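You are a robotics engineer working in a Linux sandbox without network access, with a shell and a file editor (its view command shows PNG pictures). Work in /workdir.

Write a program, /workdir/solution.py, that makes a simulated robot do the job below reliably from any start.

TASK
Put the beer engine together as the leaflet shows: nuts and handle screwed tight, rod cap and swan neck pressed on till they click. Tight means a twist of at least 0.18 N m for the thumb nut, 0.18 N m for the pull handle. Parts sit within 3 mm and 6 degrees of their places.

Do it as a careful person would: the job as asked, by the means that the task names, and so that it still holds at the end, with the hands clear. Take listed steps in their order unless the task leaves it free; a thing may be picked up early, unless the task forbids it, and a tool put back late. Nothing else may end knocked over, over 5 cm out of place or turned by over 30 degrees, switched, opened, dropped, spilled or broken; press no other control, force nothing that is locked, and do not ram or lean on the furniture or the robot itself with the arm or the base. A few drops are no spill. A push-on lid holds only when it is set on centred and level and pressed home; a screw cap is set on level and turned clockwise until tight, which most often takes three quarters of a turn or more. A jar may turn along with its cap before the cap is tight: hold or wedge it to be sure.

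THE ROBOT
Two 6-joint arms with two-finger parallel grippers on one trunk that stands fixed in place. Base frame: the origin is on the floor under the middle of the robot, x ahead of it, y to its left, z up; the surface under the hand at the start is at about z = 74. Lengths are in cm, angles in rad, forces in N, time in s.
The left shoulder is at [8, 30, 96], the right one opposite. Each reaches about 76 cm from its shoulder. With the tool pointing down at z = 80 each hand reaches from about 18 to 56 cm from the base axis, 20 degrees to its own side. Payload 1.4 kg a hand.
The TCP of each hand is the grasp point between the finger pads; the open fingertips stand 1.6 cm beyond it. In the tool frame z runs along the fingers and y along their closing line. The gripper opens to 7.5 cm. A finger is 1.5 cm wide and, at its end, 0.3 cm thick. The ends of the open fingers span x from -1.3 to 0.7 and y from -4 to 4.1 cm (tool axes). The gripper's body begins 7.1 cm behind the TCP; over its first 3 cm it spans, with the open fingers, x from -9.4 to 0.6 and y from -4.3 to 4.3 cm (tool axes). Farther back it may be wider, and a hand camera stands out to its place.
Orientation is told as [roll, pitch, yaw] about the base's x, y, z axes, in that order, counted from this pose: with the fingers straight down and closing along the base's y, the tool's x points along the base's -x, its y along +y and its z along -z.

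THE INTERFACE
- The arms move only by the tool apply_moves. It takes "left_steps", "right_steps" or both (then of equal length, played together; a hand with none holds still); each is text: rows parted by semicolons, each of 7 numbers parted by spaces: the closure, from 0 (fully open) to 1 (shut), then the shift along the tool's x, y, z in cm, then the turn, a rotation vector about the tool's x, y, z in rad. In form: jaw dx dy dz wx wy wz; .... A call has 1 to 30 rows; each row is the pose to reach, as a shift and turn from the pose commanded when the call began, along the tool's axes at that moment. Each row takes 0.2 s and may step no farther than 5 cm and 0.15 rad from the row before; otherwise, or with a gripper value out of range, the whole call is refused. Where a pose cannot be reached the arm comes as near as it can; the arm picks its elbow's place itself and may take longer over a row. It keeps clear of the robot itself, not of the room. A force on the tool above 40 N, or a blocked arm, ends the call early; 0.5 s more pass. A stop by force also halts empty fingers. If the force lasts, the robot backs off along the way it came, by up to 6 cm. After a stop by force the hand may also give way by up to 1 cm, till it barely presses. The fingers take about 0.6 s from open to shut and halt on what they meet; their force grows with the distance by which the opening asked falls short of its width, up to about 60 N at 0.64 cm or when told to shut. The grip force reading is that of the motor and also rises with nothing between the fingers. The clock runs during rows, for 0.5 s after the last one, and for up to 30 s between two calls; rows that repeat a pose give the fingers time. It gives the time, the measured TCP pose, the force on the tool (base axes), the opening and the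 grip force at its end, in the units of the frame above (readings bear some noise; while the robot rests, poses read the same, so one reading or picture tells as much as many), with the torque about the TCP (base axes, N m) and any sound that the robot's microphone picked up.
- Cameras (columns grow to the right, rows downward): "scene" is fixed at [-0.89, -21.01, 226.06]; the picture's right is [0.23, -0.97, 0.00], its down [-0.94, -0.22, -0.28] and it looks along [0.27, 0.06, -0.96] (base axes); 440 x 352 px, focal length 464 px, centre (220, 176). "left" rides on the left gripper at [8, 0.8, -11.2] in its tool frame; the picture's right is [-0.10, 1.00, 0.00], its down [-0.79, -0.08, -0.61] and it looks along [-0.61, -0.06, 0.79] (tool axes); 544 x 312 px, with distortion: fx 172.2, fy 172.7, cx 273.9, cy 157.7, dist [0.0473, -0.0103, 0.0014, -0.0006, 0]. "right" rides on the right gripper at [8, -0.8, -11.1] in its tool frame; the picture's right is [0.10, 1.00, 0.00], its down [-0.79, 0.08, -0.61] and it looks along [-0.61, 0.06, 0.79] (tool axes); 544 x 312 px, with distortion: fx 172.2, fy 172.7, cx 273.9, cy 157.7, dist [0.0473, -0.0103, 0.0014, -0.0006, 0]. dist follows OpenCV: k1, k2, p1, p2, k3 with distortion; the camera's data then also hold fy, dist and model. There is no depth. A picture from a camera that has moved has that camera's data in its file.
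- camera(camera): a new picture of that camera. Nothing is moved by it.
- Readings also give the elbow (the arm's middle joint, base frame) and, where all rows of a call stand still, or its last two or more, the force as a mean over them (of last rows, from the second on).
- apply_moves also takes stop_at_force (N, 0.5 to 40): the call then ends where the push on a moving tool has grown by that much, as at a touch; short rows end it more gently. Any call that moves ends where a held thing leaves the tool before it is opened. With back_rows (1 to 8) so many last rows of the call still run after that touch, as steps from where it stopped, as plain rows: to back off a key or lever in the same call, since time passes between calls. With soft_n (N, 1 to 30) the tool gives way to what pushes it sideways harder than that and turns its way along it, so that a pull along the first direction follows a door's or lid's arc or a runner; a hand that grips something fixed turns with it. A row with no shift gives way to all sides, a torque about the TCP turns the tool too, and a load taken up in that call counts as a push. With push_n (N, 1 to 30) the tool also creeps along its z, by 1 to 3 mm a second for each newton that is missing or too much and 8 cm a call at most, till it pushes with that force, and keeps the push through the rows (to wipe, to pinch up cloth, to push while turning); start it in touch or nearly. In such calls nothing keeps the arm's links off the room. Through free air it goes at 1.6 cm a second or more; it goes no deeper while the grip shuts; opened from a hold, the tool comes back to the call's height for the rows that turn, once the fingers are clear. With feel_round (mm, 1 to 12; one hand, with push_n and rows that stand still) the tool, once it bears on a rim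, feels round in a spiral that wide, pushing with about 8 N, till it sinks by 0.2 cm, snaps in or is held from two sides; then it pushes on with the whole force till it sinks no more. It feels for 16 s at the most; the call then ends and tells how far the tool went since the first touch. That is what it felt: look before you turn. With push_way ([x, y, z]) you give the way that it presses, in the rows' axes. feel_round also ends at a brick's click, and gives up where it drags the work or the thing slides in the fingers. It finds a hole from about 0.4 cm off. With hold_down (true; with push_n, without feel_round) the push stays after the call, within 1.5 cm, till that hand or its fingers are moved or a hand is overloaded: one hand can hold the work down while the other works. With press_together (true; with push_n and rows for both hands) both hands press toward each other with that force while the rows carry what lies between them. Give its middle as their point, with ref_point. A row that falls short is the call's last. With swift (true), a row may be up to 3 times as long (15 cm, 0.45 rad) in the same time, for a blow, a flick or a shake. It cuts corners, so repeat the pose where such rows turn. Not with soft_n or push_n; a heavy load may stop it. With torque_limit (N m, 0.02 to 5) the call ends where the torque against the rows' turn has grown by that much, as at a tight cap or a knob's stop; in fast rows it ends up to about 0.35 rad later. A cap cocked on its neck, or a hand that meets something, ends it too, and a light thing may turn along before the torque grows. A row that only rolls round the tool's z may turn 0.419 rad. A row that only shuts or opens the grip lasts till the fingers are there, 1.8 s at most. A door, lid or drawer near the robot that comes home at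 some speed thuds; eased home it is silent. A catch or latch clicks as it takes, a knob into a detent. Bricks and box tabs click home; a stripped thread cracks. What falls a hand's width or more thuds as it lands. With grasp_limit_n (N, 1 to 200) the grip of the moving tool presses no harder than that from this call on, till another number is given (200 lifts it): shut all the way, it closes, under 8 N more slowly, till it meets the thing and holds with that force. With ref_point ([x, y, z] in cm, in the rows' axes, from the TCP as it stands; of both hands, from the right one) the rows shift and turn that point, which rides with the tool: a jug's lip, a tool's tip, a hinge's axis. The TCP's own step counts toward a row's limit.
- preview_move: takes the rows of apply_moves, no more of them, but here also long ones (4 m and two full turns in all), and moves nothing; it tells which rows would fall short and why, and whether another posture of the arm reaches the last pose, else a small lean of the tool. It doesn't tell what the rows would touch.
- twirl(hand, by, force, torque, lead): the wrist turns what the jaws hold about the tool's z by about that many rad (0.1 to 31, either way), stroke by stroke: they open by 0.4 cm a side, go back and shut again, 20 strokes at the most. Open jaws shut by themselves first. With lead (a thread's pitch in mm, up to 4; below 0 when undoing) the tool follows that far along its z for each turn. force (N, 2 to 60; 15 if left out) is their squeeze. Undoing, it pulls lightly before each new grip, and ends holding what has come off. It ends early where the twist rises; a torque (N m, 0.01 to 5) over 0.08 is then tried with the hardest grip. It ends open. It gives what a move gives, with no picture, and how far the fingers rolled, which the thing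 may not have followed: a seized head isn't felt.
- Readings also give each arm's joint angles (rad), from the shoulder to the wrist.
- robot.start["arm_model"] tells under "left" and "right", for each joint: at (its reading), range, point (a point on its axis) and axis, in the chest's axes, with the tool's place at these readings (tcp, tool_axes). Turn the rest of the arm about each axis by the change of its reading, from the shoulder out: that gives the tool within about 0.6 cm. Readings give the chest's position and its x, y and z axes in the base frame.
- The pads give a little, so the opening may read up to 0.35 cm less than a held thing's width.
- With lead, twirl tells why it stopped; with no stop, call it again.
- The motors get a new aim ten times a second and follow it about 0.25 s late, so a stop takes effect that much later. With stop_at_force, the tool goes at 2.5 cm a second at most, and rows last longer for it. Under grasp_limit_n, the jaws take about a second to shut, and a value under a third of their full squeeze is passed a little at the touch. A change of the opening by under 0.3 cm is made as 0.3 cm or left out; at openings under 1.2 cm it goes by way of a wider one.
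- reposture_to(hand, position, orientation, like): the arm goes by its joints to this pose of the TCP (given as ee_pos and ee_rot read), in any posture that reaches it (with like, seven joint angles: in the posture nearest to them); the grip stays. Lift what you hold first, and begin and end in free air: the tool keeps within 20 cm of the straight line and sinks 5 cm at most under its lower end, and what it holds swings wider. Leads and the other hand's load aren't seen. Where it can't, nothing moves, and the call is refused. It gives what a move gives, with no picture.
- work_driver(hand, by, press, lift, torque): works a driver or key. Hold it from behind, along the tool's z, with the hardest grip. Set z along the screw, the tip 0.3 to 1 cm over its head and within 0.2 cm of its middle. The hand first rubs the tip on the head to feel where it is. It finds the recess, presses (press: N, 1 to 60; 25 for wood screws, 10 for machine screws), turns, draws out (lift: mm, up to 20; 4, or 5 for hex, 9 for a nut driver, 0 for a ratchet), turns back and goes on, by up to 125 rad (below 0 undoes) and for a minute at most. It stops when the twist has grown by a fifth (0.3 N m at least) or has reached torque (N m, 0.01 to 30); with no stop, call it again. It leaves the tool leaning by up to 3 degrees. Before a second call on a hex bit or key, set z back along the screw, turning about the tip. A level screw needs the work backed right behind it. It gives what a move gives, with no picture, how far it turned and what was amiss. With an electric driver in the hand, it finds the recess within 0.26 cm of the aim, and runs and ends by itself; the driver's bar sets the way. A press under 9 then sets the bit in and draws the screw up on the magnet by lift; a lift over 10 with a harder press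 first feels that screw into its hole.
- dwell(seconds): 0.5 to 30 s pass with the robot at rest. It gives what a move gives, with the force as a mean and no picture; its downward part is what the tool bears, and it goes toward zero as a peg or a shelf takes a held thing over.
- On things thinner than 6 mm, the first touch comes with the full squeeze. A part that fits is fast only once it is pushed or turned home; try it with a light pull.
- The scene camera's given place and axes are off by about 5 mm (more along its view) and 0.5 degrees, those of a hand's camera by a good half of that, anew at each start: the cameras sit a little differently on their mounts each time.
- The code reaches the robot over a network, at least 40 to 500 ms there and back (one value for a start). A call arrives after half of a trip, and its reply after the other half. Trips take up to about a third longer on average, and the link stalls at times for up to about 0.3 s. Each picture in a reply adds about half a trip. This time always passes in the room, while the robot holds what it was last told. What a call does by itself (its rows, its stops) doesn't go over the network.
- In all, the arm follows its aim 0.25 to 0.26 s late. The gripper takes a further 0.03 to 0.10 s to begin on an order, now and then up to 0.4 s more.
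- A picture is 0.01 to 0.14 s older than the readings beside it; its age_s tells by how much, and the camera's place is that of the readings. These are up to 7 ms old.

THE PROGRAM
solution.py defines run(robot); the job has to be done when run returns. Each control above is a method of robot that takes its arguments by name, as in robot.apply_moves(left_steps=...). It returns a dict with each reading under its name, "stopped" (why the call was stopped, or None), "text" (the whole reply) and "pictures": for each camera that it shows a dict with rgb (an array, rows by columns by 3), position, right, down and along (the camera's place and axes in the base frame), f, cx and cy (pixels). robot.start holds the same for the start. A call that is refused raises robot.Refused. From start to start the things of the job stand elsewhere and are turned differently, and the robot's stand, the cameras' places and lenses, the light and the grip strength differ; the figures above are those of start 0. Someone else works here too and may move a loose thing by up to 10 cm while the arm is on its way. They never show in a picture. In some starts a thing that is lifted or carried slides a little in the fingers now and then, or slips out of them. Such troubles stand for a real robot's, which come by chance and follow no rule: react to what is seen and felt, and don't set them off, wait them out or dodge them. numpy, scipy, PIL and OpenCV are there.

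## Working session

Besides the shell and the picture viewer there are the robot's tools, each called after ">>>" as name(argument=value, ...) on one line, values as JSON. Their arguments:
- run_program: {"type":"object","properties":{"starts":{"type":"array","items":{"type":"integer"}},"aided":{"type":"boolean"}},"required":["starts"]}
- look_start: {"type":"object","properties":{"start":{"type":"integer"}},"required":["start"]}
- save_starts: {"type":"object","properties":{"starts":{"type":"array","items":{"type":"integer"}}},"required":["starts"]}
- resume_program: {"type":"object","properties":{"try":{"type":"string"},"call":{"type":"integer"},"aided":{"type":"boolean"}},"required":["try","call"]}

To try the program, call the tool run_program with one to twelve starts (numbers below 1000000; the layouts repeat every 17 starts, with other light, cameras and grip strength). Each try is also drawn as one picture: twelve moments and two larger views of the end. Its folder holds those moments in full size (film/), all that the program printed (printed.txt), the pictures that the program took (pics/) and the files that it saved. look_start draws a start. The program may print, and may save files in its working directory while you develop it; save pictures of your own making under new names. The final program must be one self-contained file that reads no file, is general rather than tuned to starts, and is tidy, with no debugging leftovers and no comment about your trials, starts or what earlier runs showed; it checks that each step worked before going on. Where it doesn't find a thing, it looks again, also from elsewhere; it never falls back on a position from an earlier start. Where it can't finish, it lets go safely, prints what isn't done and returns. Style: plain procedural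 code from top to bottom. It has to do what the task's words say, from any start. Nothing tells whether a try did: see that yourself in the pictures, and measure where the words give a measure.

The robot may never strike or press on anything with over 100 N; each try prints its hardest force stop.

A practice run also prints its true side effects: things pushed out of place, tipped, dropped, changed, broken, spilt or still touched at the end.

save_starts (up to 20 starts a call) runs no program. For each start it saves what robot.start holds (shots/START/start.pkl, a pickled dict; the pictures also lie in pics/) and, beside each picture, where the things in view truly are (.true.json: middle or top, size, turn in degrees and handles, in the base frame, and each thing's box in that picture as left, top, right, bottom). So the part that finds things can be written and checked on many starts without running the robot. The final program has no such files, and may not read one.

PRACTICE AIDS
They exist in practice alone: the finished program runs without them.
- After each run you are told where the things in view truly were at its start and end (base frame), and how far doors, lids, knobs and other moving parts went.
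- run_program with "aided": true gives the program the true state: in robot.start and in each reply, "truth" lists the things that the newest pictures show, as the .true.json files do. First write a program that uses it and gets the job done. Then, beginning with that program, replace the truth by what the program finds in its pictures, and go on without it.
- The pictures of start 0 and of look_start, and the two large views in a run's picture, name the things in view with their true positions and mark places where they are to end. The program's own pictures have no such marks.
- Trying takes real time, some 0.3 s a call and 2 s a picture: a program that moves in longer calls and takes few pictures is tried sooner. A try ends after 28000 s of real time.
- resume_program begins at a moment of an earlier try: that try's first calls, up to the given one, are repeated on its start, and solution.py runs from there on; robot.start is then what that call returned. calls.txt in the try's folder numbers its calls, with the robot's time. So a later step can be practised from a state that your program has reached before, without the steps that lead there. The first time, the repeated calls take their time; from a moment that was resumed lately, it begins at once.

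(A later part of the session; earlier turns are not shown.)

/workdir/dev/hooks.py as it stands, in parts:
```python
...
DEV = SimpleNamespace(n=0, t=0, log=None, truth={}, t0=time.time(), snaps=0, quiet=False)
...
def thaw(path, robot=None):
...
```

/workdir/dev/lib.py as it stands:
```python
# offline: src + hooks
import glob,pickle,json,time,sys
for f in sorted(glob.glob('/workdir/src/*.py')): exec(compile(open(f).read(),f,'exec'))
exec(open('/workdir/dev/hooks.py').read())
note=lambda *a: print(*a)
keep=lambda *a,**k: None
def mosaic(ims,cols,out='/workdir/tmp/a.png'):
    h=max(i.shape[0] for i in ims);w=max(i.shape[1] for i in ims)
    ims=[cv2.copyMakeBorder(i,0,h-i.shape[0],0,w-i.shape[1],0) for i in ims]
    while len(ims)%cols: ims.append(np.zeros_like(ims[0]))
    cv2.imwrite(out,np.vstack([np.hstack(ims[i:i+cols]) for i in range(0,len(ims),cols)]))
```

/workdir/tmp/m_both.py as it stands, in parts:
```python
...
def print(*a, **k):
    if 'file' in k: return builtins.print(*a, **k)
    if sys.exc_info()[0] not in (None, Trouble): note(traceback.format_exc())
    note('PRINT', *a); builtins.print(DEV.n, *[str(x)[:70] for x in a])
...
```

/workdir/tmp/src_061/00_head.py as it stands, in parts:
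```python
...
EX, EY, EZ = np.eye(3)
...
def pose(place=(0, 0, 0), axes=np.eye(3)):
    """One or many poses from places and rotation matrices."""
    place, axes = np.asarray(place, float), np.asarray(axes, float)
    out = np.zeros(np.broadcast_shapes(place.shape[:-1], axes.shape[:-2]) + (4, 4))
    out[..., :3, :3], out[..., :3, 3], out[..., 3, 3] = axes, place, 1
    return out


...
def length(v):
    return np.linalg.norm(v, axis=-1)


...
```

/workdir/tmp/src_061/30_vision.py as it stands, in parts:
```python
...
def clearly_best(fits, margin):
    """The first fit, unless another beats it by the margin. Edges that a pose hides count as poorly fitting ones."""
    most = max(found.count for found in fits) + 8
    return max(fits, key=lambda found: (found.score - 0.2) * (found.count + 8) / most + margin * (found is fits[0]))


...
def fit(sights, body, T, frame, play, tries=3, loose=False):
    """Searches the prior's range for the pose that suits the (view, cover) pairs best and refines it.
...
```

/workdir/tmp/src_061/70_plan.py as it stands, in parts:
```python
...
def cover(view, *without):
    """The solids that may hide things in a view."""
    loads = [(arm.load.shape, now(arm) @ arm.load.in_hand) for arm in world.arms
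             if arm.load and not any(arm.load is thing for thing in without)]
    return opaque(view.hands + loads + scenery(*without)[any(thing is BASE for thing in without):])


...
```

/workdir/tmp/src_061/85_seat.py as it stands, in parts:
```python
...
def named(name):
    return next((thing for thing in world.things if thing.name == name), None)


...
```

```bash
cd /workdir && sed -n 95,200p src/78_survey.py; grep -n "lift" src/70_plan.py src/72_find.py src/86_finish.py | cut -c1-190; grep -n -A14 "^def cover\|^def new_thing\|^def obstacles\|^def clearly_best\|^def fit(" src/*.py | cut -d- -f3- | cut -c1-170
```

```text
    for found in fits:
        upright = found.T[2, :3] @ part.kind.rests[0, 2, :3] > 0.95
        found.merit *= faintness(found, part.shape) * (1 if part.move or upright else 0.8)
    best = max(fits, key=lambda found: found.merit)
    axes = slice(2 if len(part.kind.spins) > 1 else 0, 3)
    rivals = [found.merit for found in fits if np.abs(found.T - best.T)[:3, axes].max() > 0.4]
    part.T, part.merit, part.sure = best.T, best.merit, best.merit > 1.25 * max(rivals + [0.18])
    return fits


def look_closer(part, fits):
    """Checks the places of the fits from near by, till one of them clearly shows the part."""
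    middles, best = carry(np.array([found.T for found in fits]), [part.kind.middle]), (0, part.T)
    height = part.kind.span.max() + 1 if len(fits) > 1 else 0
    for i in peaks(np.array([found.merit for found in fits]), middles, 5, 3):
        part.T = fits[i].T
        with keeping_above(height, height):
            views = close_views(part)
        read_colours(views, part)
        grid = TABLE_GRID[length((TABLE_GRID - middles[i])[:, :2]) < 5]
        if views and len(grid):
            rank(views, part, [part.T, *guesses(views, part, np.repeat(grid, 8, 0))])
            best = max(best, (part.merit, part.T), key=lambda entry: entry[0])
        if best[0] > 0.24:
            break
    (part.merit, part.T), part.sure = best, best[0] > 0.15


def find_moved(views, part):
    """Finds anew the other loose parts that no longer show where they were."""
    for thing in world.things:
        if thing.merit and not thing.placed and thing is not part:
            last, there = thing.T, examine(views, thing, [thing.T])[0]
            if there.score * faintness(there, thing.shape) < 0.55 * thing.merit:
                read_colours(views, thing)
                rank(views, thing, [last, *guesses(views, thing)])
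                thing.T = thing.T if thing.sure else last


def find_things(views):
    """Finds the table, what stands on it, and the parts."""
    read_colours(views)
    world.table = find_table(views)
    read_colours(views)
    for name, body, held in HOLDERS:
        found = find_large(views, name, merge([(body, np.eye(4))] + [(KINDS[part].shape, at) for part, at, _ in held]))
        if found.score < 0.2:
            raise Trouble(f"the {name} is not in sight")
        world.things.append(new_thing(name, body, found.T))
        world.things += [new_thing(part, KINDS[part].shape, found.T @ at, sunk) for part, at, sunk in held]
    for name, shown, room in BYSTANDERS:
        found = find_large(views, name, shown)
        if found.score > 0.2:
            world.things.append(new_thing(name, room, found.T))
    loose = []
    for name in LOOSE_PARTS:
        if len(loose) in (0, 4, 9):
            read_colours(views)
        part = new_thing(name, KINDS[name].shape, None)
        loose.append((part, rank(views, part, guesses(views, part))))
        world.things.append(part)
    for part, fits in loose:
        if not part.sure:
            look_closer(part, fits)


def get_bearings():
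    """Finds the engine, calibrates the arms by it, and finds all the other things."""
    world.engine, world.things, world.table = shift(z=-TABLE), [], table_top((17, -76), (100, 76))
    world.errors, world.doubt, world.sightings = np.zeros(36), np.eye(36), {}
    for arm in world.arms:
        glide(arm, shift(z=max(102 - arm.read[2, 3], 0)) @ now(arm), 3)
    views = survey(table_views)
    for arm in world.arms:
        find_mount(arm, [view for view in views if view.arm is arm])
    read_colours(views)
    world.engine = world.guess = find_large(views, "engine", BASE).T
    views += survey(lambda arm: engine_views(arm, 4, (24, 30, 37, 45, 53), (30, 42, 55, 68)))
    learn_from(views)
    if min(sum(seer is arm for seer, _, _ in world.sightings.values()) for arm in world.arms) < 4:
        raise Trouble("the engine is not in sight")
    find_things(views)
    for arm in world.arms:
        park(other(arm))
        learn_from(engine_views(arm, 3, (22, 30, 40, 50), (10, 20)))
src/70_plan.py:280:        take = [column[0] for column in stands(arm, part, part.T[None], askew, widths, part.lift, 1.4)]
src/70_plan.py:282:        take[0] *= np.where(slack(arm, angles(arm, outward @ pose(part.lift) @ take[1])) > 0, 1, 0.4) * (1 - 1.5 * abs(swivel))
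src/70_plan.py:301:        if not any(move.easy for move in moves) and len(part.kind.spins) <= 2 and length(part.lift) < 2.6:
src/30_vision.py:147:def clearly_best(fits, margin):
    """The first fit, unless another beats it by the margin. Edges that a pose hides count as poorly fitting ones."""
    most = max(found.count for found in fits) + 8
    return max(fits, key=lambda found: (found.score - 0.2) * (found.count + 8) / most + margin * (found is fits[0]))


def ray_play(view, cover, body, T, frame):
    """A shift along the sight line that stands for the doubt about how large a shape looks."""
    points = seen_edges(view, body, T, cover)[1]
    middle = points.mean(0) if len(points) else T[:3, 3]
    way = middle - view.T[:3, 3]
    return np.r_[0.04 * way @ frame[:3, :3] / length(np.cross(points - middle, unit(way))).max(initial=1), 0, 0, 0]


src/30_vision.py:161:def fit(sights, body, T, frame, play, tries=3, loose=False):
    """Searches the prior's range for the pose that suits the (view, cover) pairs best and refines it.

    A loose fit does not trust the shape's apparent size. The result holds the play that is left.
    """
    play = np.diag(play)[:, np.array(play) > 0] if np.ndim(play) == 1 else play
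    n, seen = play.shape[1], []
    for view, cover in sights:
        _, points, pixels, normals = seen_edges(view, body, T, cover)
        thin = slice(None, None, len(points) // 250 + 1)
        if len(points):
            seen.append((view, points[thin], normals[thin],
                         pixel_slopes(view, points[thin], pixels[thin], frame) @ play))
    starts = [np.zeros(n)]
    sway = max([np.median(length(np.einsum("ni,nij->nj", normals, slope))) for _, _, normals, slope in seen] + [0])

src/70_plan.py:22:def obstacles(*without, arm=None):
    """What a move has to keep clear of; with an arm given, the other arm counts too."""
    return gather([(ROOM, np.eye(4))] + scenery(*without) + (keep_out(other(arm)) if arm else []))


def part_balls(body):
    """Balls, as x, y, z and radius, that cover a part."""
    thin = body.flanks[body.flanks[:, 6] < 1]
    rims = np.vstack([outline(body, eye)[0] for eye in 1e3 * np.eye(3)[:2]])
    rims = rims[np.unique(np.round(rims / 0.9), axis=0, return_index=True)[1]]
    return np.vstack([np.column_stack([rims, np.full(len(rims), 0.1)]), thin[::3][:, [0, 1, 2, 6]]])


def clearance(arm, q, width, body, load=None, most=2.5):
    """How far the arm stays from the solids at each set of true joint angles."""

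src/70_plan.py:354:def cover(view, *without):
    """The solids that may hide things in a view."""
    loads = [(arm.load.shape, now(arm) @ arm.load.in_hand) for arm in world.arms
             if arm.load and not any(arm.load is thing for thing in without)]
    return opaque(view.hands + loads + scenery(*without)[any(thing is BASE for thing in without):])


def landmark(view, *without):
    """The base and the parts that sit firm on it, as the solids that may hide them in a view and as one shape."""
    parts = [thing for thing in world.things if thing.placed and thing.name in FIRM and not any(thing is w for w in without)]
    return cover(view, BASE, *parts), merge([(BASE, np.eye(4))] + [(p.shape, inverse(world.engine) @ p.T) for p in parts])


def in_picture(arm, tools, points):
    """For each tool pose, which of the points the hand's camera shows beside the fingers."""

src/78_survey.py:5:def new_thing(name, body, T, sunk=0):
    """A thing on the table. A part comes free by its lift, and may lean by about so many radians."""
    return SimpleNamespace(name=name, shape=body, T=T, kind=KINDS.get(name), placed=False, sure=True, failures=[], doubts=0,
                           merit=0, move=None, lift=(sunk + 2.5) * EZ, lean=0.025 if sunk else 0.008)


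@contextmanager
def keeping_above(near, far):
    """Keeps all moves above what may stand unseen on the table, up to these heights on its near and its far part."""
    room = shape([], unseen=box(15, 100, -90, 90, -1, near, GLASS) + box(66, 100, -90, 90, -1, far, GLASS))
    world.things.insert(0, new_thing("unseen things", room, shift(z=TABLE)))
    try:
        yield
    finally:
        world.things.pop(0)
```

```bash
cd /workdir && cat dev/m_run.py; cat dev/build.py; ls dev; cat dev/fake.py | head -60
```

```text
# dev main: RESUME=None or checkpoint glob
import builtins, resource, sys
def print(*a, **k):
    if 'file' in k: return builtins.print(*a, **k)
    if sys.exc_info()[0] not in (None, Trouble): note(traceback.format_exc())
    note('PRINT', *a); builtins.print(DEV.n, *[str(x)[:70] for x in a])
def rss(): return resource.getrusage(0).ru_maxrss // 1000, round(time.process_time())
def found_line(th):
    ts = DEV.truth.get(th.name) or [t for k, v in DEV.truth.items() if th.name in k for t in v]
    c = centre_of(th)[:3, 3] if th.kind else th.T[:3, 3]; e = ''
    if ts and th.name != 'leaflet':
        t = min(ts, key=lambda t: length((t['centre'] - c)[:2])); e = f"err {(c - t['centre']).round(1)} true tilt {t['tilt']} yaw {t['yaw']}"
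    return f"{th.name} {c.round(1)} tilt {np.degrees(np.arccos(np.clip(th.T[2,2],-1,1))):.0f} yaw {np.degrees(heading(th.T)):.0f} merit {getattr(th,'merit',0):.2f} sure {th.sure} {e}"
_find_things = find_things
def find_things(views):
    keep('survey', views=views); _find_things(views)
    for th in world.things: note('FOUND', found_line(th))
def _rank(r, views, part, poses):
    note('rank', len(views), found_line(part), np.array([f.merit for f in r]))
    if len(views) < 5:
        for v in views:
            f = fit([(v, cover(v, part))], part.shape, part.T, centre_of(part), (.4, .4, .2, 0, 0, .05), 5, True); note('   own', (f.T - part.T)[:3, 3], round(f.score, 2), v.picture.get('age_s'))
        keep('v close ' + part.name, views=views, part=part); snap('close ' + part.name, views, centre_of(part)[:3, 3], max(3, .7 * part.kind.span.max()), [part])
    elif len(views) < 16: keep('resurvey', views=views, part=part)
wrap_fn('rank', _rank)
wrap_fn('find_at_seat', lambda r, part, step: note('ATSEAT', part.name, eng(r.T), f'score {r.score:.2f} merit {r.merit:.2f}', truth_of(part)))
wrap_fn('find_again', lambda r, part, step: note('AGAIN', found_line(part), 'placed', part.placed))
wrap_fn('find_large', lambda r, views, name, body: note('LARGE', name, f'{r.score:.2f}', r.T[:3, 3], round(np.degrees(heading(r.T)))))
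_recover = recover
def recover(part, step):
    keep('trouble', k=[s is step for s in STEPS].index(True), part=part); _recover(part, step)
_insert = insert
def insert(part, step, move):
    k = [s is step for s in STEPS].index(True)
    keep(f'brought {k}', k=k, part=part); gap = _insert(part, step, move); note('SEATED', part.name, round(gap, 2), eng(part.T)); return gap
def run(robot):
    try:
        first = 0
        if robot.start['t'] > 0:
            d = thaw(glob.glob('/workdir/runs/' + RESUME.replace('@', os.getcwd().split('_')[-1]))[0], robot); first = d.get('k', 13)
            if 'part' in d:
                part, step = d['part'], STEPS[first]; part.sure = 'trouble' not in RESUME
                carry_out(step, part); first += 1
        else:
            keep_truth(robot.start); begin(robot)
            note('calibrated', len(world.sightings), 'engine', world.engine[:3, 3], np.degrees(heading(world.engine)), [(np.degrees(a.offsets), a.base[:3, 3]) for a in world.arms])
        for k in range(first, LAST + 1):
            keep(f'before {k}', k=k); note('STEP', k, STEPS[k].name, rss())
            carry_out(STEPS[k], next(t for t in world.things if t.name == STEPS[k].name and not t.placed))
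        print('done')
    except Trouble as e:
        print('STOP', e)
    except Exception:
        note(traceback.format_exc()); builtins.print(traceback.format_exc().strip().split("\n")[-1][:150]); return
    clear_hands()
#!/usr/bin/env python3
# build.py            -> final solution (src only)
# build.py main.py [K=V ...] -> src + dev hooks + that main
import sys,glob
s=''.join(open(f).read() for f in sorted(glob.glob('/workdir/src/*.py')))
if len(sys.argv)>1:
    s+=open('/workdir/dev/hooks.py').read()+'\n'+''.join(f"{a.split('=')[0]} = {a.split('=',1)[1]}\n" for a in sys.argv[2:])+open(sys.argv[1]).read()
compile(s,'solution.py','exec'); open('/workdir/solution.py','w').write(s); print(len(s.split('\n')),'lines')
build.py
cal.py
crude.py
dim_models.py
dims.py
dims_base.py
e1.py
ed.py
explib.py
fake.py
feas.py
found.py
hooks.py
kin.py
ld.py
lg.py
lib.py
m_clip.py
m_exp.py
m_flex.py
m_run.py
m_yaw.py
mem.sh
off.py
pc.py
pm.py
remeasure.py
sn.py
steps.py
sum.py
tilt.py
v.py
vision_old.py
# smoke-test robot: goes where it is told, shows a stale picture.  fake(ckpt) -> dict
exec(open("/workdir/dev/lib.py").read())
snap=keep=lambda *a,**k: None
note=lambda *a: print(*a) if not str(a[0]).startswith('  .') else None
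class Fake:
    class Refused(Exception): pass
    def __init__(s,pic): s.pic=pic; s.T={a.side:a.aim for a in world.arms}; s.w={a.side:a.width for a in world.arms}; s.least=0
    def apply_moves(s,**k):
        for side in s.T:
            if side+'_steps' in k:
                r=np.array(k[side+'_steps'].split(';')[-1].split(),float); s.T[side]=s.T[side]@twist(r[1:]); s.w[side]=max(7.5*(1-r[0]),s.least)
        out=dict(stopped=None,text='',t=0)
        for side,T in s.T.items():
            out.update({side+'_ee_pos':T[:3,3],side+'_ee_rot':Rotation.from_matrix(T[:3,:3]@DOWN.T).as_euler('xyz'),side+'_width':s.w[side],side+'_force':[0,0,0],side+'_torque':[0,0,0],side+'_finger_force':0})
        return out
    def camera(s,camera):
        C=s.T[camera]@world.arms[camera=='right'].told
        return dict(pictures={camera:dict(s.pic,position=C[:3,3],right=C[:3,0],down=C[:3,1],along=C[:3,2])})
def fake(pat):
    f=sorted(glob.glob('/workdir/runs/'+pat))[0]
    pic=thaw(sorted(glob.glob(os.path.dirname(f)+'/*_v_check*'))[-1])['views'][0].picture
    d=thaw(f); world.robot=Fake(pic); return d
```

```bash
cd /workdir && cat dev/hooks.py | cut -c1-220; cat dev/lib.py; ls runs/061_start122/ck | tail -32 | tr '\n' ' '; ls runs | awk -F_ '{print $1}' | uniq -c | tail -8 | tr '\n' ' '; df -h . | tail -1
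```

```text
# ================================================================ DEV LAYER
import os, pickle, time, traceback, copy, glob
np.set_printoptions(precision=2, suppress=True, linewidth=200)
DEV = SimpleNamespace(n=0, t=0, log=None, truth={}, t0=time.time(), snaps=0, quiet=False)
BOSS=[(57.4,-13),(52.5,16),(51.6,17.2),(63,8),(58.5,3),(62,-3),(57.5,8),(56.5,-2),(60,7),(62.5,-2),(57.5,3),(57,-13),(56,1),(57,7),(62.5,9),(62.5,-12),(62.5,-13)]

def note(*a):
    if DEV.log is None: DEV.log = open('log.txt', 'a')
    print(f'[{DEV.n} {DEV.t:.0f}s {time.time()-DEV.t0:.0f}r]', *a, file=DEV.log, flush=True)

def six(T):
    v = untwist(T); return f'{v[:3]} {np.degrees(v[3:]).round(1)}'

def eng(T):
    L = inverse(world.engine) @ T
    return f'{L[:3,3]} z{np.degrees(L[:2,2]).round(1)} yaw{np.degrees(heading(L)):.1f}'

def keep_truth(r):
    tr = r.get('truth') if isinstance(r, dict) else None
    if tr:
        tr = tr['things'] if isinstance(tr, dict) else tr
        DEV.last = tr
        for name in {t['name'] for t in tr}:
            new = [t for t in tr if t['name'] == name]
            old = DEV.truth.get(name, [])
            if name == 'thumb nut' and len(new) == 1 and old:
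                old = sorted(old, key=lambda t: -length(np.array(t['centre']) - new[0]['centre']))
                if len(old) == 2 or length(np.array(old[0]['centre']) - new[0]['centre']) > 1: new = new + old[:1]
            DEV.truth[name] = new

def truth_of(part):
    c = centre_of(part)[:3, 3]
    ts = [t for t in getattr(DEV, 'last', []) if t['name'] == part.name]
    if not ts: return ''
    t = min(ts, key=lambda t: length(t['centre'] - c))
    return f"est-true {c - t['centre']} true tilt {t['tilt']} yaw {t['yaw']} (est {np.degrees(heading(part.T)):.0f}) z {t['foot_top_z']}"

_call = call
def call(name, **a):
    r = _call(name, **a)
    DEV.n += 1; DEV.t = r.get('t', DEV.t); keep_truth(r)
    if name != 'camera':
        side = 'left' if 'left_steps' in a or a.get('hand') == 'left' else 'right'; arm = world.arms[side == 'right']
        opts = {k: v for k, v in a.items() if not k.endswith('_steps')}
        rows = a.get(side + '_steps', '').count(';') + 1
        extra = [l for l in r['text'].split('\n') if l.strip() and not l.startswith(('t:', 'left_', 'right_', 'chest')) and 'joints allow' not in l]
        if not DEV.quiet or r['stopped']:
            note('  .', side[0], rows, opts or '', 'at', (inverse(world.engine) @ now(arm))[:3, 3] if hasattr(world, 'engine') else '', 'F', arm.force.round().astype(int), 'w', arm.width, *(['grip', r[side + '_finger_for
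    return r

_prepare = prepare
def prepare(picture):
    v = _prepare(picture); v.picture = picture; return v

def crop(view, focus, half, drawn=(), n=360):
    eye = view.T[:3, 3]; d = unit(focus - eye); r = unit(np.cross(d, EZ)); dn = np.cross(d, r); D = length(focus - eye)
    g = np.linspace(-half, half, n); P = focus + g[None, :, None] * r + g[:, None, None] * dn
    uv = project(view, P).astype('f4')
    im = cv2.remap(view.picture['rgb'][:, :, ::-1], uv[..., 0], uv[..., 1], cv2.INTER_LANCZOS4)
    im = np.ascontiguousarray((255 * (im / 255.) ** .7).astype('u1'))
    for k, (body, T, cov) in enumerate(drawn):
        _, pts, _, _ = seen_edges(view, body, T, cov)
        for p in pts:
            w = (p - eye) * D / ((p - eye) @ d); u, v = (np.array([w @ r, w @ dn]) / half + 1) / 2 * (n - 1)
            if 0 <= u < n - 1 and 0 <= v < n - 1: im[int(v):int(v)+2, int(u):int(u)+2] = [(0, 255, 0), (0, 255, 255), (255, 0, 255), (255, 255, 0)][k % 4]
    return im

def snap(tag, views, focus, half, things=()):
    os.makedirs('snaps', exist_ok=True)
    ims = [crop(v, focus, half, [(BASE, world.engine, cover(v, BASE)) if t is BASE else (t.shape, t.T, cover(v, t)) for t in things if t is not None]) for v in views]
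    im = np.ascontiguousarray(np.hstack(ims)); cv2.putText(im, f'{DEV.n} {tag}', (3, 13), 0, .45, (0, 255, 0), 1)
    DEV.snaps += 1
    cv2.imwrite(f'snaps/{DEV.n:04d}_{DEV.snaps%10}_{tag.replace(" ", "_")}.jpg', im, [1, 92])

def freeze(obj):
    class P(pickle.Pickler):
        def persistent_id(self, o):
            return ids.get(id(o))
    ids = {id(world.robot): ('robot',), id(BASE): ('BASE',), id(PEG_BOARD): ('PEG_BOARD',), id(PARTS_BLOCK): ('PARTS_BLOCK',)}
    for name, k in KINDS.items(): ids[id(k)] = ('kind', name); ids[id(k.shape)] = ('shape', name)
    def gather_views(o):
        if isinstance(o, (list, tuple)): [gather_views(x) for x in o]
        elif isinstance(o, dict): [gather_views(x) for x in o.values()]
        elif hasattr(o, 'slant'):
            for f in ('gx', 'gy', 'slant'): ids[id(getattr(o, f))] = ('none',)
    gather_views(obj); gather_views(list(vars(world).values()))
    import io; b = io.BytesIO(); P(b).dump(obj); return b.getvalue()

def thaw(path, robot=None):
    class U(pickle.Unpickler):
        def persistent_load(self, k):
            return {'robot': lambda: robot, 'none': lambda: None, 'kind': lambda: KINDS[k[1]], 'shape': lambda: KINDS[k[1]].shape}.get(k[0], lambda: globals()[k[0]])()
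    d = U(open(path, 'rb')).load()
    vars(world).clear(); vars(world).update(d['world']); DEV.n = d['n']; DEV.truth = d.get('truth', {}); DEV.last = d.get('last', [])
    def mend(o):
        if isinstance(o, (list, tuple)): [mend(x) for x in o]
        elif isinstance(o, dict): [mend(x) for x in o.values()]
        elif hasattr(o, 'slant') and o.slant is None:
            v = _prepare(o.picture)
            for f in ('rgb', 'gx', 'gy', 'slant'): setattr(o, f, getattr(v, f))
    vars(world).setdefault('chance', np.random.default_rng(0)); vars(world).setdefault('clicked', False); vars(world).setdefault('table', table_top((17, -76), (100, 76)))
    for t in world.things:
        if getattr(t, 'kind', None): t.shape = t.kind.shape
    for a in world.arms:
        for k, v in dict(synced=9, bent=0, bearing=0, way_back=None).items(): vars(a).setdefault(k, v)
        a.balls = hand_balls(a.told)
    for t in world.things:
        for k, v in dict(move=None, failures=[], doubts=0, sure=True, score=.3, lift=(getattr(t, 'sunk', 0) + 2.5) * EZ, lean=.025 if getattr(t, 'sunk', 0) else .008).items(): vars(t).setdefault(k, v)
        if t.move: vars(t.move).setdefault('aside', np.zeros(3)); vars(t.move).setdefault('in_hand', t.in_hand)
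    mend(d); return d

def keep(tag, **extra):
    os.makedirs('ck', exist_ok=True)
    open(f'ck/{DEV.n:04d}_{tag.replace(" ", "_")}.pkl', 'wb').write(freeze(dict(world=vars(world), n=DEV.n, truth=DEV.truth, last=getattr(DEV, 'last', []), **extra)))

def true_T(t):
    n=t['name']; c=np.array(t['centre'],float); R=spin(EZ,t['yaw']*DEG)
    if n not in KINDS: return pose((c[0],c[1],74))@R
    k=KINDS[n]
    if n=='pivot pin': R=R@SIDEWAYS
    elif t['tilt']>20: R=R@spin(EY,-t['tilt']*DEG)
    return pose(c)@R@pose(-k.middle)

def things_of(truth):
    out=[]
    for t in truth:
        k=KINDS.get(t['name'])
        out.append(new_thing(t['name'],k.shape if k else {'peg board':PEG_BOARD,'parts block':PARTS_BLOCK}.get(t['name']) or shape([],unseen=box(-t['size'][0]/2,t['size'][0]/2,-t['size'][1]/2,t['size'][1]/2,0,t['size'][2
        sunk={'swan neck':1.8,'pull handle':1.4}.get(t['name'],0)
        if sunk: out[-1].lift=(sunk+2.5)*EZ; out[-1].lean=.025
    return out

def wrap_fn(name, after):
    if name not in globals(): return
    f = globals()[name]
    def g(*a, **k):
        r = f(*a, **k); after(r, *a, **k); return r
    globals()[name] = g

def _sight(r, view, part, *a, **k):
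    note('sight', part.name, f'score {r.score:.2f}', r.counts, 'x', r.x.round(1), 'stand', (view.arm.stand @ inverse(view.arm.base))[:3, 3], truth_of(part))
    snap('sight ' + part.name, [view], centre_of(part)[:3, 3], max(2.5, .7 * part.kind.span.max()), [part])
    keep('v sight ' + part.name, views=[view], part=part)
wrap_fn('sight', _sight)
wrap_fn('sight_engine', lambda r, view: note('engine seen', view.arm.side, None if r is None else six(inverse(view.T) @ r)))

def _load(r, part, views, *a):
    view = views[0]; DEV.pair = views
    if len(views) > 1: return
    note('load', part.name, f'score {r.score:.2f}', r.counts, 'x', r.x, truth_of(part))
    snap('load ' + part.name, [view], centre_of(part)[:3, 3], max(2.5, .7 * part.kind.span.max()), [part])
    keep('v load ' + part.name, views=[view], part=part)
wrap_fn('find_in_hand', _load)

def _measure(r, arm, support=None, *a, **k):
    part = arm.load; r.views = DEV.pair
    if k.get('afresh') and hasattr(DEV, 'G'): note('INHAND', part.name, six(pose((part.in_hand @ pose(part.kind.middle))[:3, 3] - (inverse(DEV.G) @ pose(part.kind.middle))[:3, 3], (part.in_hand @ DEV.G)[:3, :3])))
    note('measure', part.name, eng(part.T), 'scores', r.scores, r.counts, 'x', np.abs(r.x[:24]).reshape(4, 6).max(1).round(1), truth_of(part), ('| sup ' + eng(support.T)) if support else '')
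    snap('measure ' + part.name, r.views, part.T[:3, 3], max(4, .55 * part.kind.span[:2].max()), [part, BASE, support])
    keep('v measure ' + part.name, views=r.views, part=part, support=support)
wrap_fn('measure', _measure)

def _plan(m, part, *a, **k):
    T = inverse(world.engine) @ m.place @ m.G; DEV.G = m.G
    note('PLAN', part.name, m.arm.side, f'score {m.score:.2f} final {m.final} width {m.width} tilt {np.degrees(np.arccos(np.clip(-T[2,2],-1,1))):.0f} az {np.degrees(np.arctan2(-T[0,2],T[1,2])):.0f} G', m.G[:3, 3])
wrap_fn('plan_move', _plan)

def _sights(r, views, part):
    DEV.views = views; DEV.kept = len(r)
wrap_fn('seat_sights', _sights)
def _spout(r, part):
    note('SPOUT', round(np.degrees(r), 1), eng(part.T), DEV.kept, len(DEV.views), truth_of(part))
    keep('v spout', views=DEV.views, part=part)
wrap_fn('spout_angle', _spout)

def _seat(r, part, *a, **k):
    r.views = DEV.views
    note('CHECK', part.name, eng(part.T), 'scores', r.scores, truth_of(part))
    snap('check ' + part.name, r.views, centre_of(part)[:3, 3], max(4, .6 * part.kind.span.max()), [part, BASE])
    keep('v check ' + part.name, views=r.views, part=part)
wrap_fn('check_seat', _seat)

_play = play_rows
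def play_rows(arm, aims, jaws=None, **o):
    before = arm.aim; r = _play(arm, aims, jaws, **o)
    with open('moves.txt', 'a') as f:
        print(DEV.n, int(arm.side == 'right'), int(arm.load is not None), len(aims), *np.r_[joints(arm.side, np.concatenate([before[None], aims])[-2]), joints(arm.side, arm.aim), joints(arm.side, arm.read), arm.force, ar
    return r

_outside = find_from_outside
def find_from_outside(arm, places, busy):
    global fit
    part = arm.load; before = now(arm); _fit = fit; got = []
    def spy(*a, **k):
        r = _fit(*a, **k); got[:] = a[0], r; return r
    fit = spy
    try: _outside(arm, places, busy)
    finally: fit = _fit
    if len(got[0]) == 2:
        part.T = got[1].T; views = [v for v, _ in got[0]]
        note('OUTSIDE', part.name, world.engine[:3, :3].T @ (now(arm) - before)[:3, 3], got[1].scores, got[1].counts, [(inverse(world.engine) @ v.T)[:3, 3].round() for v in views], truth_of(part))
        keep('v outside', views=views, part=part)
    else: note('OUTSIDE not located')
# offline: src + hooks
import glob,pickle,json,time,sys
for f in sorted(glob.glob('/workdir/src/*.py')): exec(compile(open(f).read(),f,'exec'))
exec(open('/workdir/dev/hooks.py').read())
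note=lambda *a: print(*a)
keep=lambda *a,**k: None
def mosaic(ims,cols,out='/workdir/tmp/a.png'):
    h=max(i.shape[0] for i in ims);w=max(i.shape[1] for i in ims)
    ims=[cv2.copyMakeBorder(i,0,h-i.shape[0],0,w-i.shape[1],0) for i in ims]
    while len(ims)%cols: ims.append(np.zeros_like(ims[0]))
    cv2.imwrite(out,np.vstack([np.hstack(ims[i:i+cols]) for i in range(0,len(ims),cols)]))
0882_v_measure_pump_clip.pkl 0885_v_measure_pump_clip.pkl 0892_v_measure_pump_clip.pkl 0895_v_measure_pump_clip.pkl 0898_v_measure_pump_clip.pkl 0904_v_measure_pump_clip.pkl 0907_v_measure_pump_clip.pkl 0910_v_measure_pump_clip.pkl 0917_v_measure_pump_clip.pkl 0923_v_measure_pump_clip.pkl 0928_before_14.pkl 0928_v_check_pump_clip.pkl 0930_v_sight_pull_handle.pkl 0933_v_sight_pull_handle.pkl 0935_v_sight_pull_handle.pkl 0941_v_load_pull_handle.pkl 0944_v_load_pull_handle.pkl 0946_v_measure_pull_handle.pkl 0947_v_load_pull_handle.pkl 0951_v_outside.pkl 0953_brought_14.pkl 0953_v_measure_pull_handle.pkl 0956_v_measure_pull_handle.pkl 0959_v_measure_pull_handle.pkl 0962_v_measure_pull_handle.pkl 0966_v_measure_pull_handle.pkl 0972_v_measure_pull_handle.pkl 0976_v_check_pull_handle.pkl 0989_v_check_pull_handle.pkl 1002_v_check_pull_handle.pkl 1008_v_check_pull_handle.pkl 1016_v_check_pull_handle.pkl      12 055      12 056      12 057      12 058       4 059       1 060      12 061      12 062 /dev/vda        252G   51G   31G  63% /
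```

```bash
cd /workdir && sed -n 1,146p src/30_vision.py | cut -c1-170; sed -n 174,200p src/30_vision.py; grep -n -A16 "^def examine\|^def close_views" src/*.py | cut -d- -f3- | cut -c1-170
```

```text
# ---------------------------------------------------------------- pictures

def smoothed(rgb):
    return cv2.GaussianBlur(rgb.astype("f4"), (0, 0), 0.7) + 8


def prepare(picture):
    """A picture with its lens, its told pose and its colour gradients."""
    tone = 16 * np.sqrt(smoothed(picture["rgb"]))
    gx = cv2.Scharr(tone, -1, 1, 0, scale=1 / 32)
    gy = cv2.Scharr(tone, -1, 0, 1, scale=1 / 32)
    xx, xy, yy = (gx * gx).sum(2), (gx * gy).sum(2), (gy * gy).sum(2)
    grain = float(np.percentile(xx + yy, 35))
    slant = np.dstack([xx - yy, 2 * xy]) / (xx + yy + 8 * grain + 3)[..., None]
    axes = Rotation.from_matrix(np.stack([picture[k] for k in ("right", "down", "along")], 1)).as_matrix()
    return SimpleNamespace(
        rgb=picture["rgb"], gx=np.int16(64 * gx), gy=np.int16(64 * gy), grain=grain, slant=slant,
        size=np.array(tone.shape[1::-1]), T=pose(picture["position"], axes),
        focal=np.float32([picture["f"], picture.get("fy", picture["f"])]),
        centre=np.float32([picture["cx"], picture["cy"]]) - 0.5, dist=np.float32(picture.get("dist", np.zeros(5))))


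def lens(view, local):
    """Pixels of points given in the camera's frame; points out of sight land far outside."""
    z = np.maximum(local[..., 2], 1e-3)
    x, y = local[..., 0] / z, local[..., 1] / z
    r = x * x + y * y
    k1, k2, p1, p2, k3 = view.dist
    gain = 1 + r * (k1 + r * (k2 + r * k3))
    bent = np.stack([x * gain + 2 * p1 * x * y + p2 * (r + 2 * x * x),
                     y * gain + p1 * (r + 2 * y * y) + 2 * p2 * x * y], -1)
    return np.where((r < 3.6)[..., None], bent * view.focal + view.centre, -999)


def project(view, points):
    camera = view.T.astype(points.dtype)
    return lens(view, (points - camera[:3, 3]) @ camera[:3, :3])


def inside(view, pixels, border=2):
    return np.all((pixels >= border) & (pixels <= view.size - 1 - border), -1)


def sample(image, pixels):
    """Image values at pixels given as rows x columns x 2."""
    return cv2.remap(image, pixels.astype("f4"), None, cv2.INTER_LINEAR)


def seen_edges(view, body, T, cover=None):
    """The edge points of a shape that this view shows: index, place, pixel and normal in the picture.

    Of two edges that fall on one line, as those of a face seen edge-on, only the nearer one counts.
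    """
    eye = view.T[:3, 3]
    points, tangents, real = outline(body, carry(inverse(T), [eye])[0])
    points, tangents = carry(T, points), tangents @ T[:3, :3].T
    pixels = project(view, points)
    run = project(view, points + 0.02 * tangents) - pixels
    depth, normals = length(points - eye), unit(run) @ np.array([[0, 1], [-1, 0]])
    keep = np.flatnonzero(real & inside(view, pixels, 3) & (length(run) * depth > 0.006 * view.focal[0]))
    if len(keep):
        hits = first_hits(gather([(body, T)]), eye, points[keep], -0.02).min(0)
        if cover is not None:
            hits = np.minimum(hits, first_hits(cover, eye, points[keep], 0.1).min(0) + 0.25 / depth[keep])
        keep = keep[hits > 1 - 0.03 / depth[keep]]
        a, b = keep[cKDTree(pixels[keep]).query_pairs(3.5, output_type="ndarray").T]
        stacked = ((np.abs(np.sum((pixels[a] - pixels[b]) * normals[a], 1)) < 1.5)
                   & (np.abs(np.sum(normals[a] * normals[b], 1)) > 0.9) & (length(np.cross(points[a] - points[b], tangents[a])) > 0.8))
        keep = np.setdiff1d(keep, np.where(depth[a] > depth[b], a, b)[stacked])
    return keep, points[keep], pixels[keep], normals[keep]


def find_edges(view, pixels, normals, reach):
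    """Looks along each normal for the picture's edge; gives its offset in pixels, a weight and its contrast."""
    offsets = np.arange(-np.ceil(2 * reach) - 1, np.ceil(2 * reach) + 2) / 2
    tangents = normals @ np.array([[0, 1], [-1, 0]])
    spots = pixels[:, None] + offsets[:, None] * normals[:, None]
    gx, gy = (sum(sample(g, spots + s * tangents[:, None]) / 192 for s in (-1, 0, 1)) for g in (view.gx, view.gy))
    across = np.sum((gx * normals[:, :1, None] + gy * normals[:, 1:, None]) ** 2, 2)
    along = np.sum((gx * tangents[:, :1, None] + gy * tangents[:, 1:, None]) ** 2, 2)
    power = np.sqrt(across)
    left, middle, right = power[:, :-2], power[:, 1:-1], power[:, 2:]
    clear = (np.maximum(across - 3 * along, 0) / (across + 5 * view.grain + 3))[:, 1:-1]
    merit = clear * ((middle >= left) & (middle > right)) * middle ** 0.3 * np.exp(-(offsets[1:-1] / reach) ** 2)
    pick = np.arange(len(pixels)), merit.argmax(1)
    curve = np.minimum(left - 2 * middle + right, -1e-6)[pick]
    found = offsets[1:-1][pick[1]] + np.clip(0.25 * (left - right)[pick] / curve, -0.25, 0.25)
    return found, clear[pick] * (merit[pick] > 0), middle[pick]


def pixel_slopes(view, points, pixels, frame):
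    """How the pixels move with a shift and turn of the points in the frame's axes (n x 2 x 6)."""
    axes = frame[:3, :3].T
    moves = np.concatenate([np.broadcast_to(axes[:, None], (3,) + points.shape),
                            np.cross(axes[:, None], points - frame[:3, 3])])
    return np.moveaxis(project(view, points + 1e-4 * moves) - pixels, 0, -1) / 1e-4


def agreement(view, pixels, normals, blur=0.0):
    """How well the picture's edges run across the normals at these pixels, from -1 to 1 each."""
    field = cv2.GaussianBlur(view.slant, (0, 0), blur) if blur else view.slant
    doubled = np.stack([normals[..., 0] ** 2 - normals[..., 1] ** 2, 2 * normals[..., 0] * normals[..., 1]], -1)
    return np.sum(sample(field, pixels) * doubled, -1)


def moved(T, frame, step):
    """A pose after a shift and turn that are given in the frame."""
    return frame @ twist(step) @ inverse(frame) @ T


def refine(pairs, frame, start, reaches):
    """Moves shapes onto the edges of pictures by robust least squares.

    Each pair is a view, the solids that may hide things in it, a shape, its pose and its play. The
    unknowns x have a standard normal prior, and move the shape against that view by play @ x in the frame.
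    """
    x = np.array(start, float)
    for reach in reaches:
        rows = [np.zeros((0, len(x) + 4))]
        for number, (view, cover, body, T, play) in enumerate(pairs):
            _, points, pixels, normals = seen_edges(view, body, moved(T, frame, play @ x), cover)
            if len(points):
                slope = pixel_slopes(view, points, pixels, frame @ pose((play @ x)[:3]))
                rows.append(np.column_stack([np.einsum("ni,nij->nj", normals, slope) @ play,
                                             *find_edges(view, pixels, normals, reach), [number] * len(points)]))
        rows = np.vstack(rows)
        A, (offsets, clear, contrast, owner), step = rows[:, :-4], rows[:, -4:].T, 0 * x
        for scale in (0.7 * reach, 0.45 * reach, 0.3 * reach):
            weights = 0.6 * clear / (1 + ((offsets - A @ step) / scale) ** 2) ** 2 / max(1, reach / 2) ** 2
            known = A.T @ (A * weights[:, None]) + np.eye(len(x))
            step = np.linalg.solve(known, A.T @ (weights * offsets) - x)
        x += step
    fitting = clear * np.exp(-((offsets - A @ step) / 0.9) ** 2)
    support, counts = (np.bincount(owner.astype(int), weights, len(pairs)) for weights in (fitting, None))
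    return SimpleNamespace(x=x, doubt=np.linalg.inv(known), counts=counts, scores=support / (counts + 8), count=len(rows),
                           score=fitting.sum() / (len(rows) + 8), fitting=fitting, contrast=contrast)


def faintness(found, body):
    """A factor for the score of a fit on the table. Clear plastic shows faint edges there, so strong ones are not its own."""
    soft = found.fitting @ (1.75 / (1 + (found.contrast / 12) ** 2)) / (found.fitting.sum() + 1e-6)
    return soft if np.all(body.colour == GLASS) else 1


    starts = [np.zeros(n)]
    sway = max([np.median(length(np.einsum("ni,nij->nj", normals, slope))) for _, _, normals, slope in seen] + [0])
    if sway > 0.8 and tries > 1:
        chance = np.random.default_rng(0)
        crowd = chance.normal(0, 1.2, (900, n))
        for blur, scatter in ((min(sway / 4, 3), 0.4), (min(sway / 8, 2), 0.2), (0.7, 0)):
            moves = moved(np.eye(4), frame, crowd @ play.T)
            merit = np.hstack([agreement(view, project(view, carry(moves, points)), normals, blur)
                               for view, points, normals, _ in seen]).mean(1)
            best = crowd[np.argsort(-merit * np.exp(-0.01 * np.sum(crowd ** 2, 1)))[:60]]
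            crowd = np.vstack([best, np.repeat(best, 12, 0) + chance.normal(0, scatter, (720, n))])
        for x in best:
            apart = [np.sqrt(np.mean((seen[0][3] @ (x - other)) ** 2)) for other in starts[1:]]
            if len(starts) < tries and min(apart + [9]) > 1.5:
                starts.append(x)
    pairs = [(view, cover, body, T, np.hstack([play, np.outer(ray_play(view, cover, body, T, frame), loose * own)]))
             for (view, cover), own in zip(sights, np.eye(len(sights)))]
    found = max((refine(pairs, frame, np.r_[x, np.zeros(len(sights))], (4, 2.5, 1.6)) for x in starts),
                key=lambda f: f.score * np.exp(-0.01 * f.x @ f.x))
    found = refine(pairs, frame, found.x, (1.6, 1.4))
    found.T, found.play = moved(T, frame, play @ found.x[:n]), play @ np.linalg.cholesky(found.doubt[:n, :n])
    return found
src/72_find.py:143:def examine(views, thing, poses, play=(0.3, 0.3, 0.1, 0, 0, 0.08)):
    """Fits a thing near each of the poses, best first. The merit tells how well edges and colours bear a fit out."""
    drawn, fits = sketch(thing.shape), []
    for T in poses:
        points = carry(T, drawn.points)
        near = sorted(views, key=lambda view: -pixels_of(view, points)[2].mean())[:6]
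        found = fit([(view, cover(view, thing)) for view in near], thing.shape, T, pose(points.mean(0)), play, 3)
        found.colour = appeal(near, drawn, found.T[None], 0)[0, 0]
        found.merit = found.score * min(4 * found.colour + 0.1, 1.3) ** 0.3
        fits.append(found)
    return sorted(fits, key=lambda found: -found.merit)

src/78_survey.py:48:def close_views(part):
    """Pictures of a part from near by and from several sides."""
    focus = centre_of(part)[:3, 3]
    arm, views = world.arms[int(focus[1] < 0)], []
    park(other(arm))
    tools, eyes = viewpoints(arm, focus, (16, 20, 25, 32, 42), (20, 35, 50, 65), obstacles(arm=arm))
    hiding, around = opaque(scenery(part)), focus + (2 + part.kind.span.max() / 2) * DIRECTIONS
    worth = np.array([0.1 + (first_hits(hiding, eye, focus[None], 0.4).min() > 0.95) for eye in eyes])
    worth *= in_picture(arm, tools, around).mean(1) ** 4 / length(eyes - focus) ** 2
    for _ in range(3):
        views += picture_from(arm, tools[np.argsort(-worth)[:24:6]])
        worth *= length(unit(eyes - focus) - unit((now(arm) @ arm.mount)[:3, 3] - focus))
    return views


def survey(pictures_of):
    """Takes pictures with each arm in turn, keeping above anything that may stand on the table."""
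```

```bash
cd /workdir && cat > tmp/hang.py <<'EOF'
exec(open('/workdir/dev/lib.py').read())
runs=sorted(sum([glob.glob(f'/workdir/runs/{r}_start*') for r in sys.argv[1:]],[]))
for run in runs:
    line=os.path.basename(run)[-8:]
    for name,hn,sunk in (('swan_neck','parts block',1.8),('pull_handle','peg board',1.4)):
        fs=sorted(glob.glob(f'{run}/ck/*_v_load_{name}.pkl'))
        if not fs: continue
        d=thaw(fs[0]); part=d['part']; view=d['views'][0]; holder=named(hn)
        lift=pose((sunk+2.5)*EZ); foot=pose(part.T[:3,3])
        sights=[(view,cover(view,holder))]
        a=fit(sights,holder.shape,holder.T,holder.T,(0.5,0.5,0.3,0.01,0.01,0.04),5)
        b=fit(sights,holder.shape,lift@holder.T,foot,(0.3,0.3,0.5,0.06,0.06,0.03),5)
        t=[t for t in DEV.last if t['name']==hn]
        line+=f" | {a.score:.2f}/{a.count:3d} {b.score:.2f}/{b.count:3d} {'HANG' if clearly_best([a,b],0.1) is b else '    '} "+(f"z{t[0]['centre'][2]:.1f} t{t[0]['tilt']} d{length((t[0]['centre']-holder.T[:3,3])[:2]):.1f}" if t else '')
    print(line,flush=True)
EOF
export OMP_NUM_THREADS=1; (python3 tmp/hang.py 061 057 > tmp/h1.txt 2>&1 &  python3 tmp/hang.py 056 055 > tmp/h2.txt 2>&1; wait); cat tmp/h1.txt tmp/h2.txt | cut -c1-120
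```

```text
start100 | 0.00/  0 0.23/ 83      z75.0 t0 d0.3 | 0.00/  0 0.00/  0      z75.7 t0 d0.1
start101 | 0.76/ 47 0.27/ 71      z75.0 t0 d0.3 | 0.00/  0 0.00/  2      z75.7 t0 d0.8
_start85 | 0.76/ 45 0.46/ 75      z75.0 t0 d0.1 | 0.71/ 95 0.21/106      z75.7 t0 d0.5
_start87 | 0.77/ 52 0.49/ 75      z75.0 t0 d0.4 | 0.00/  0 0.00/  8      z75.7 t0 d0.3
_start88 | 0.75/ 53 0.46/ 74      z75.0 t0 d0.5 | 0.00/  0 0.00/  0      z75.7 t0 d0.2
_start90 | 0.80/ 51 0.40/ 70      z75.0 t0 d0.3 | 0.00/  0 0.00/  0      z75.7 t0 d0.1
_start92 | 0.82/ 54 0.20/ 68      z75.0 t0 d0.4 | 0.63/ 16 0.23/197      z75.7 t0 d0.7
_start93 | 0.78/ 50 0.16/ 74      z75.0 t0 d0.7 | 0.00/  0 0.10/126      z75.7 t0 d0.4
_start94 | 0.81/ 52 0.16/ 80      z75.0 t0 d0.3 | 0.60/ 52 0.20/204      z75.7 t0 d0.3
_start96 | 0.66/ 24 0.57/ 54 HANG z75.0 t0 d0.2 | 0.00/  0 0.07/ 30      z75.7 t0 d0.4
_start97 | 0.77/ 52 0.44/ 76      z75.0 t0 d0.6 | 0.58/ 29 0.24/153      z75.7 t0 d0.5
_start99 | 0.74/ 57 0.23/ 83      z75.0 t0 d0.1 | 0.00/  0 0.20/ 27      z75.7 t0 d0.3
start122 | 0.76/ 49 0.49/ 71      z75.0 t0 d1.0 | 0.00/  0 0.00/  0      z75.7 t0 d0.5
start123 | 0.81/ 48 0.47/ 70      z75.0 t0 d0.2 | 0.58/ 13 0.24/169      z75.7 t0 d0.5
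start124 | 0.79/ 56 0.51/ 66      z75.0 t0 d0.2 | 0.00/  0 0.00/  0      z75.7 t0 d0.1
start125 | 0.74/ 53 0.33/ 79      z75.0 t0 d0.6 | 0.00/  0 0.00/  0      z75.7 t0 d0.2
start126 | 0.80/ 47 0.15/ 69      z75.0 t0 d0.4 | 0.67/ 19 0.22/207      z75.7 t0 d0.8
start127 | 0.81/ 54 0.16/ 77      z75.0 t0 d0.5 | 0.00/  0 0.10/156      z75.7 t0 d0.3
start128 | 0.79/ 47 0.20/ 80      z75.0 t0 d0.4 | 0.54/ 24 0.15/203      z75.7 t0 d0.4
start129 | 0.69/ 46 0.41/ 75      z75.0 t0 d1.5 | 0.00/  0 0.04/ 43      z75.7 t0 d1.3
start130 | 0.77/ 42 0.53/ 61      z75.0 t0 d0.1 | 0.00/  0 0.04/ 24      z75.7 t0 d0.5
start131 | 0.80/ 50 0.43/ 76      z75.0 t0 d0.3 | 0.59/ 60 0.24/214      z75.7 t0 d0.3
start132 | 0.75/ 51 0.22/ 72      z75.0 t0 d0.7 | 0.00/  0 0.00/  0      z75.7 t0 d0.2
start133 | 0.76/ 49 0.21/ 79      z75.0 t0 d0.7 | 0.00/  0 0.26/ 35      z75.7 t0 d0.7
_start69 | 0.76/ 52 0.53/ 63      z75.0 t0 d0.6 | 0.62/168 0.32/173      z75.7 t0 d0.0
_start71 | 0.77/ 44 0.50/ 70      z75.0 t0 d0.5 | 0.00/  0 0.00/  0      z75.7 t0 d0.1
_start72
_start73 | 0.79/ 54 0.53/ 66      z75.0 t0 d0.2 | 0.00/  0 0.00/  0      z75.7 t0 d0.1
_start74 | 0.80/ 58 0.31/ 81      z75.0 t0 d0.1 | 0.00/  0 0.00/  0      z75.7 t0 d0.3
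_start76 | 0.76/ 53 0.16/ 76      z75.0 t0 d1.1 | 0.00/  0 0.10/144      z75.7 t0 d0.6
_start77 | 0.81/ 55 0.18/ 78      z75.0 t0 d0.4 | 0.57/ 52 0.19/195      z75.7 t0 d0.1
_start78 | 0.78/ 51 0.42/ 78      z75.0 t0 d0.3 | 0.00/  0 0.23/150      z75.7 t0 d0.1
_start81 | 0.79/ 48 0.23/ 69      z75.0 t0 d0.3 | 0.00/  0 0.00/  0      z75.7 t0 d0.3
_start82 | 0.82/ 91 0.30/120      z75.0 t0 d0.9 | 0.00/  0 0.00/  0      z75.7 t0 d0.4
_start83 | 0.00/  0 0.16/  9      z75.0 t0 d0.2 | 0.00/  0 0.05/  6      z75.7 t0 d0.4
_start84 | 0.73/ 36 0.63/ 68 HANG z75.0 t0 d0.1 | 0.00/  0 0.00/  2      z75.7 t0 d0.6
start100
start101
_start85
_start87
_start88
_start90
_start92
_start93
_start94
_start96
_start97
_start99
```

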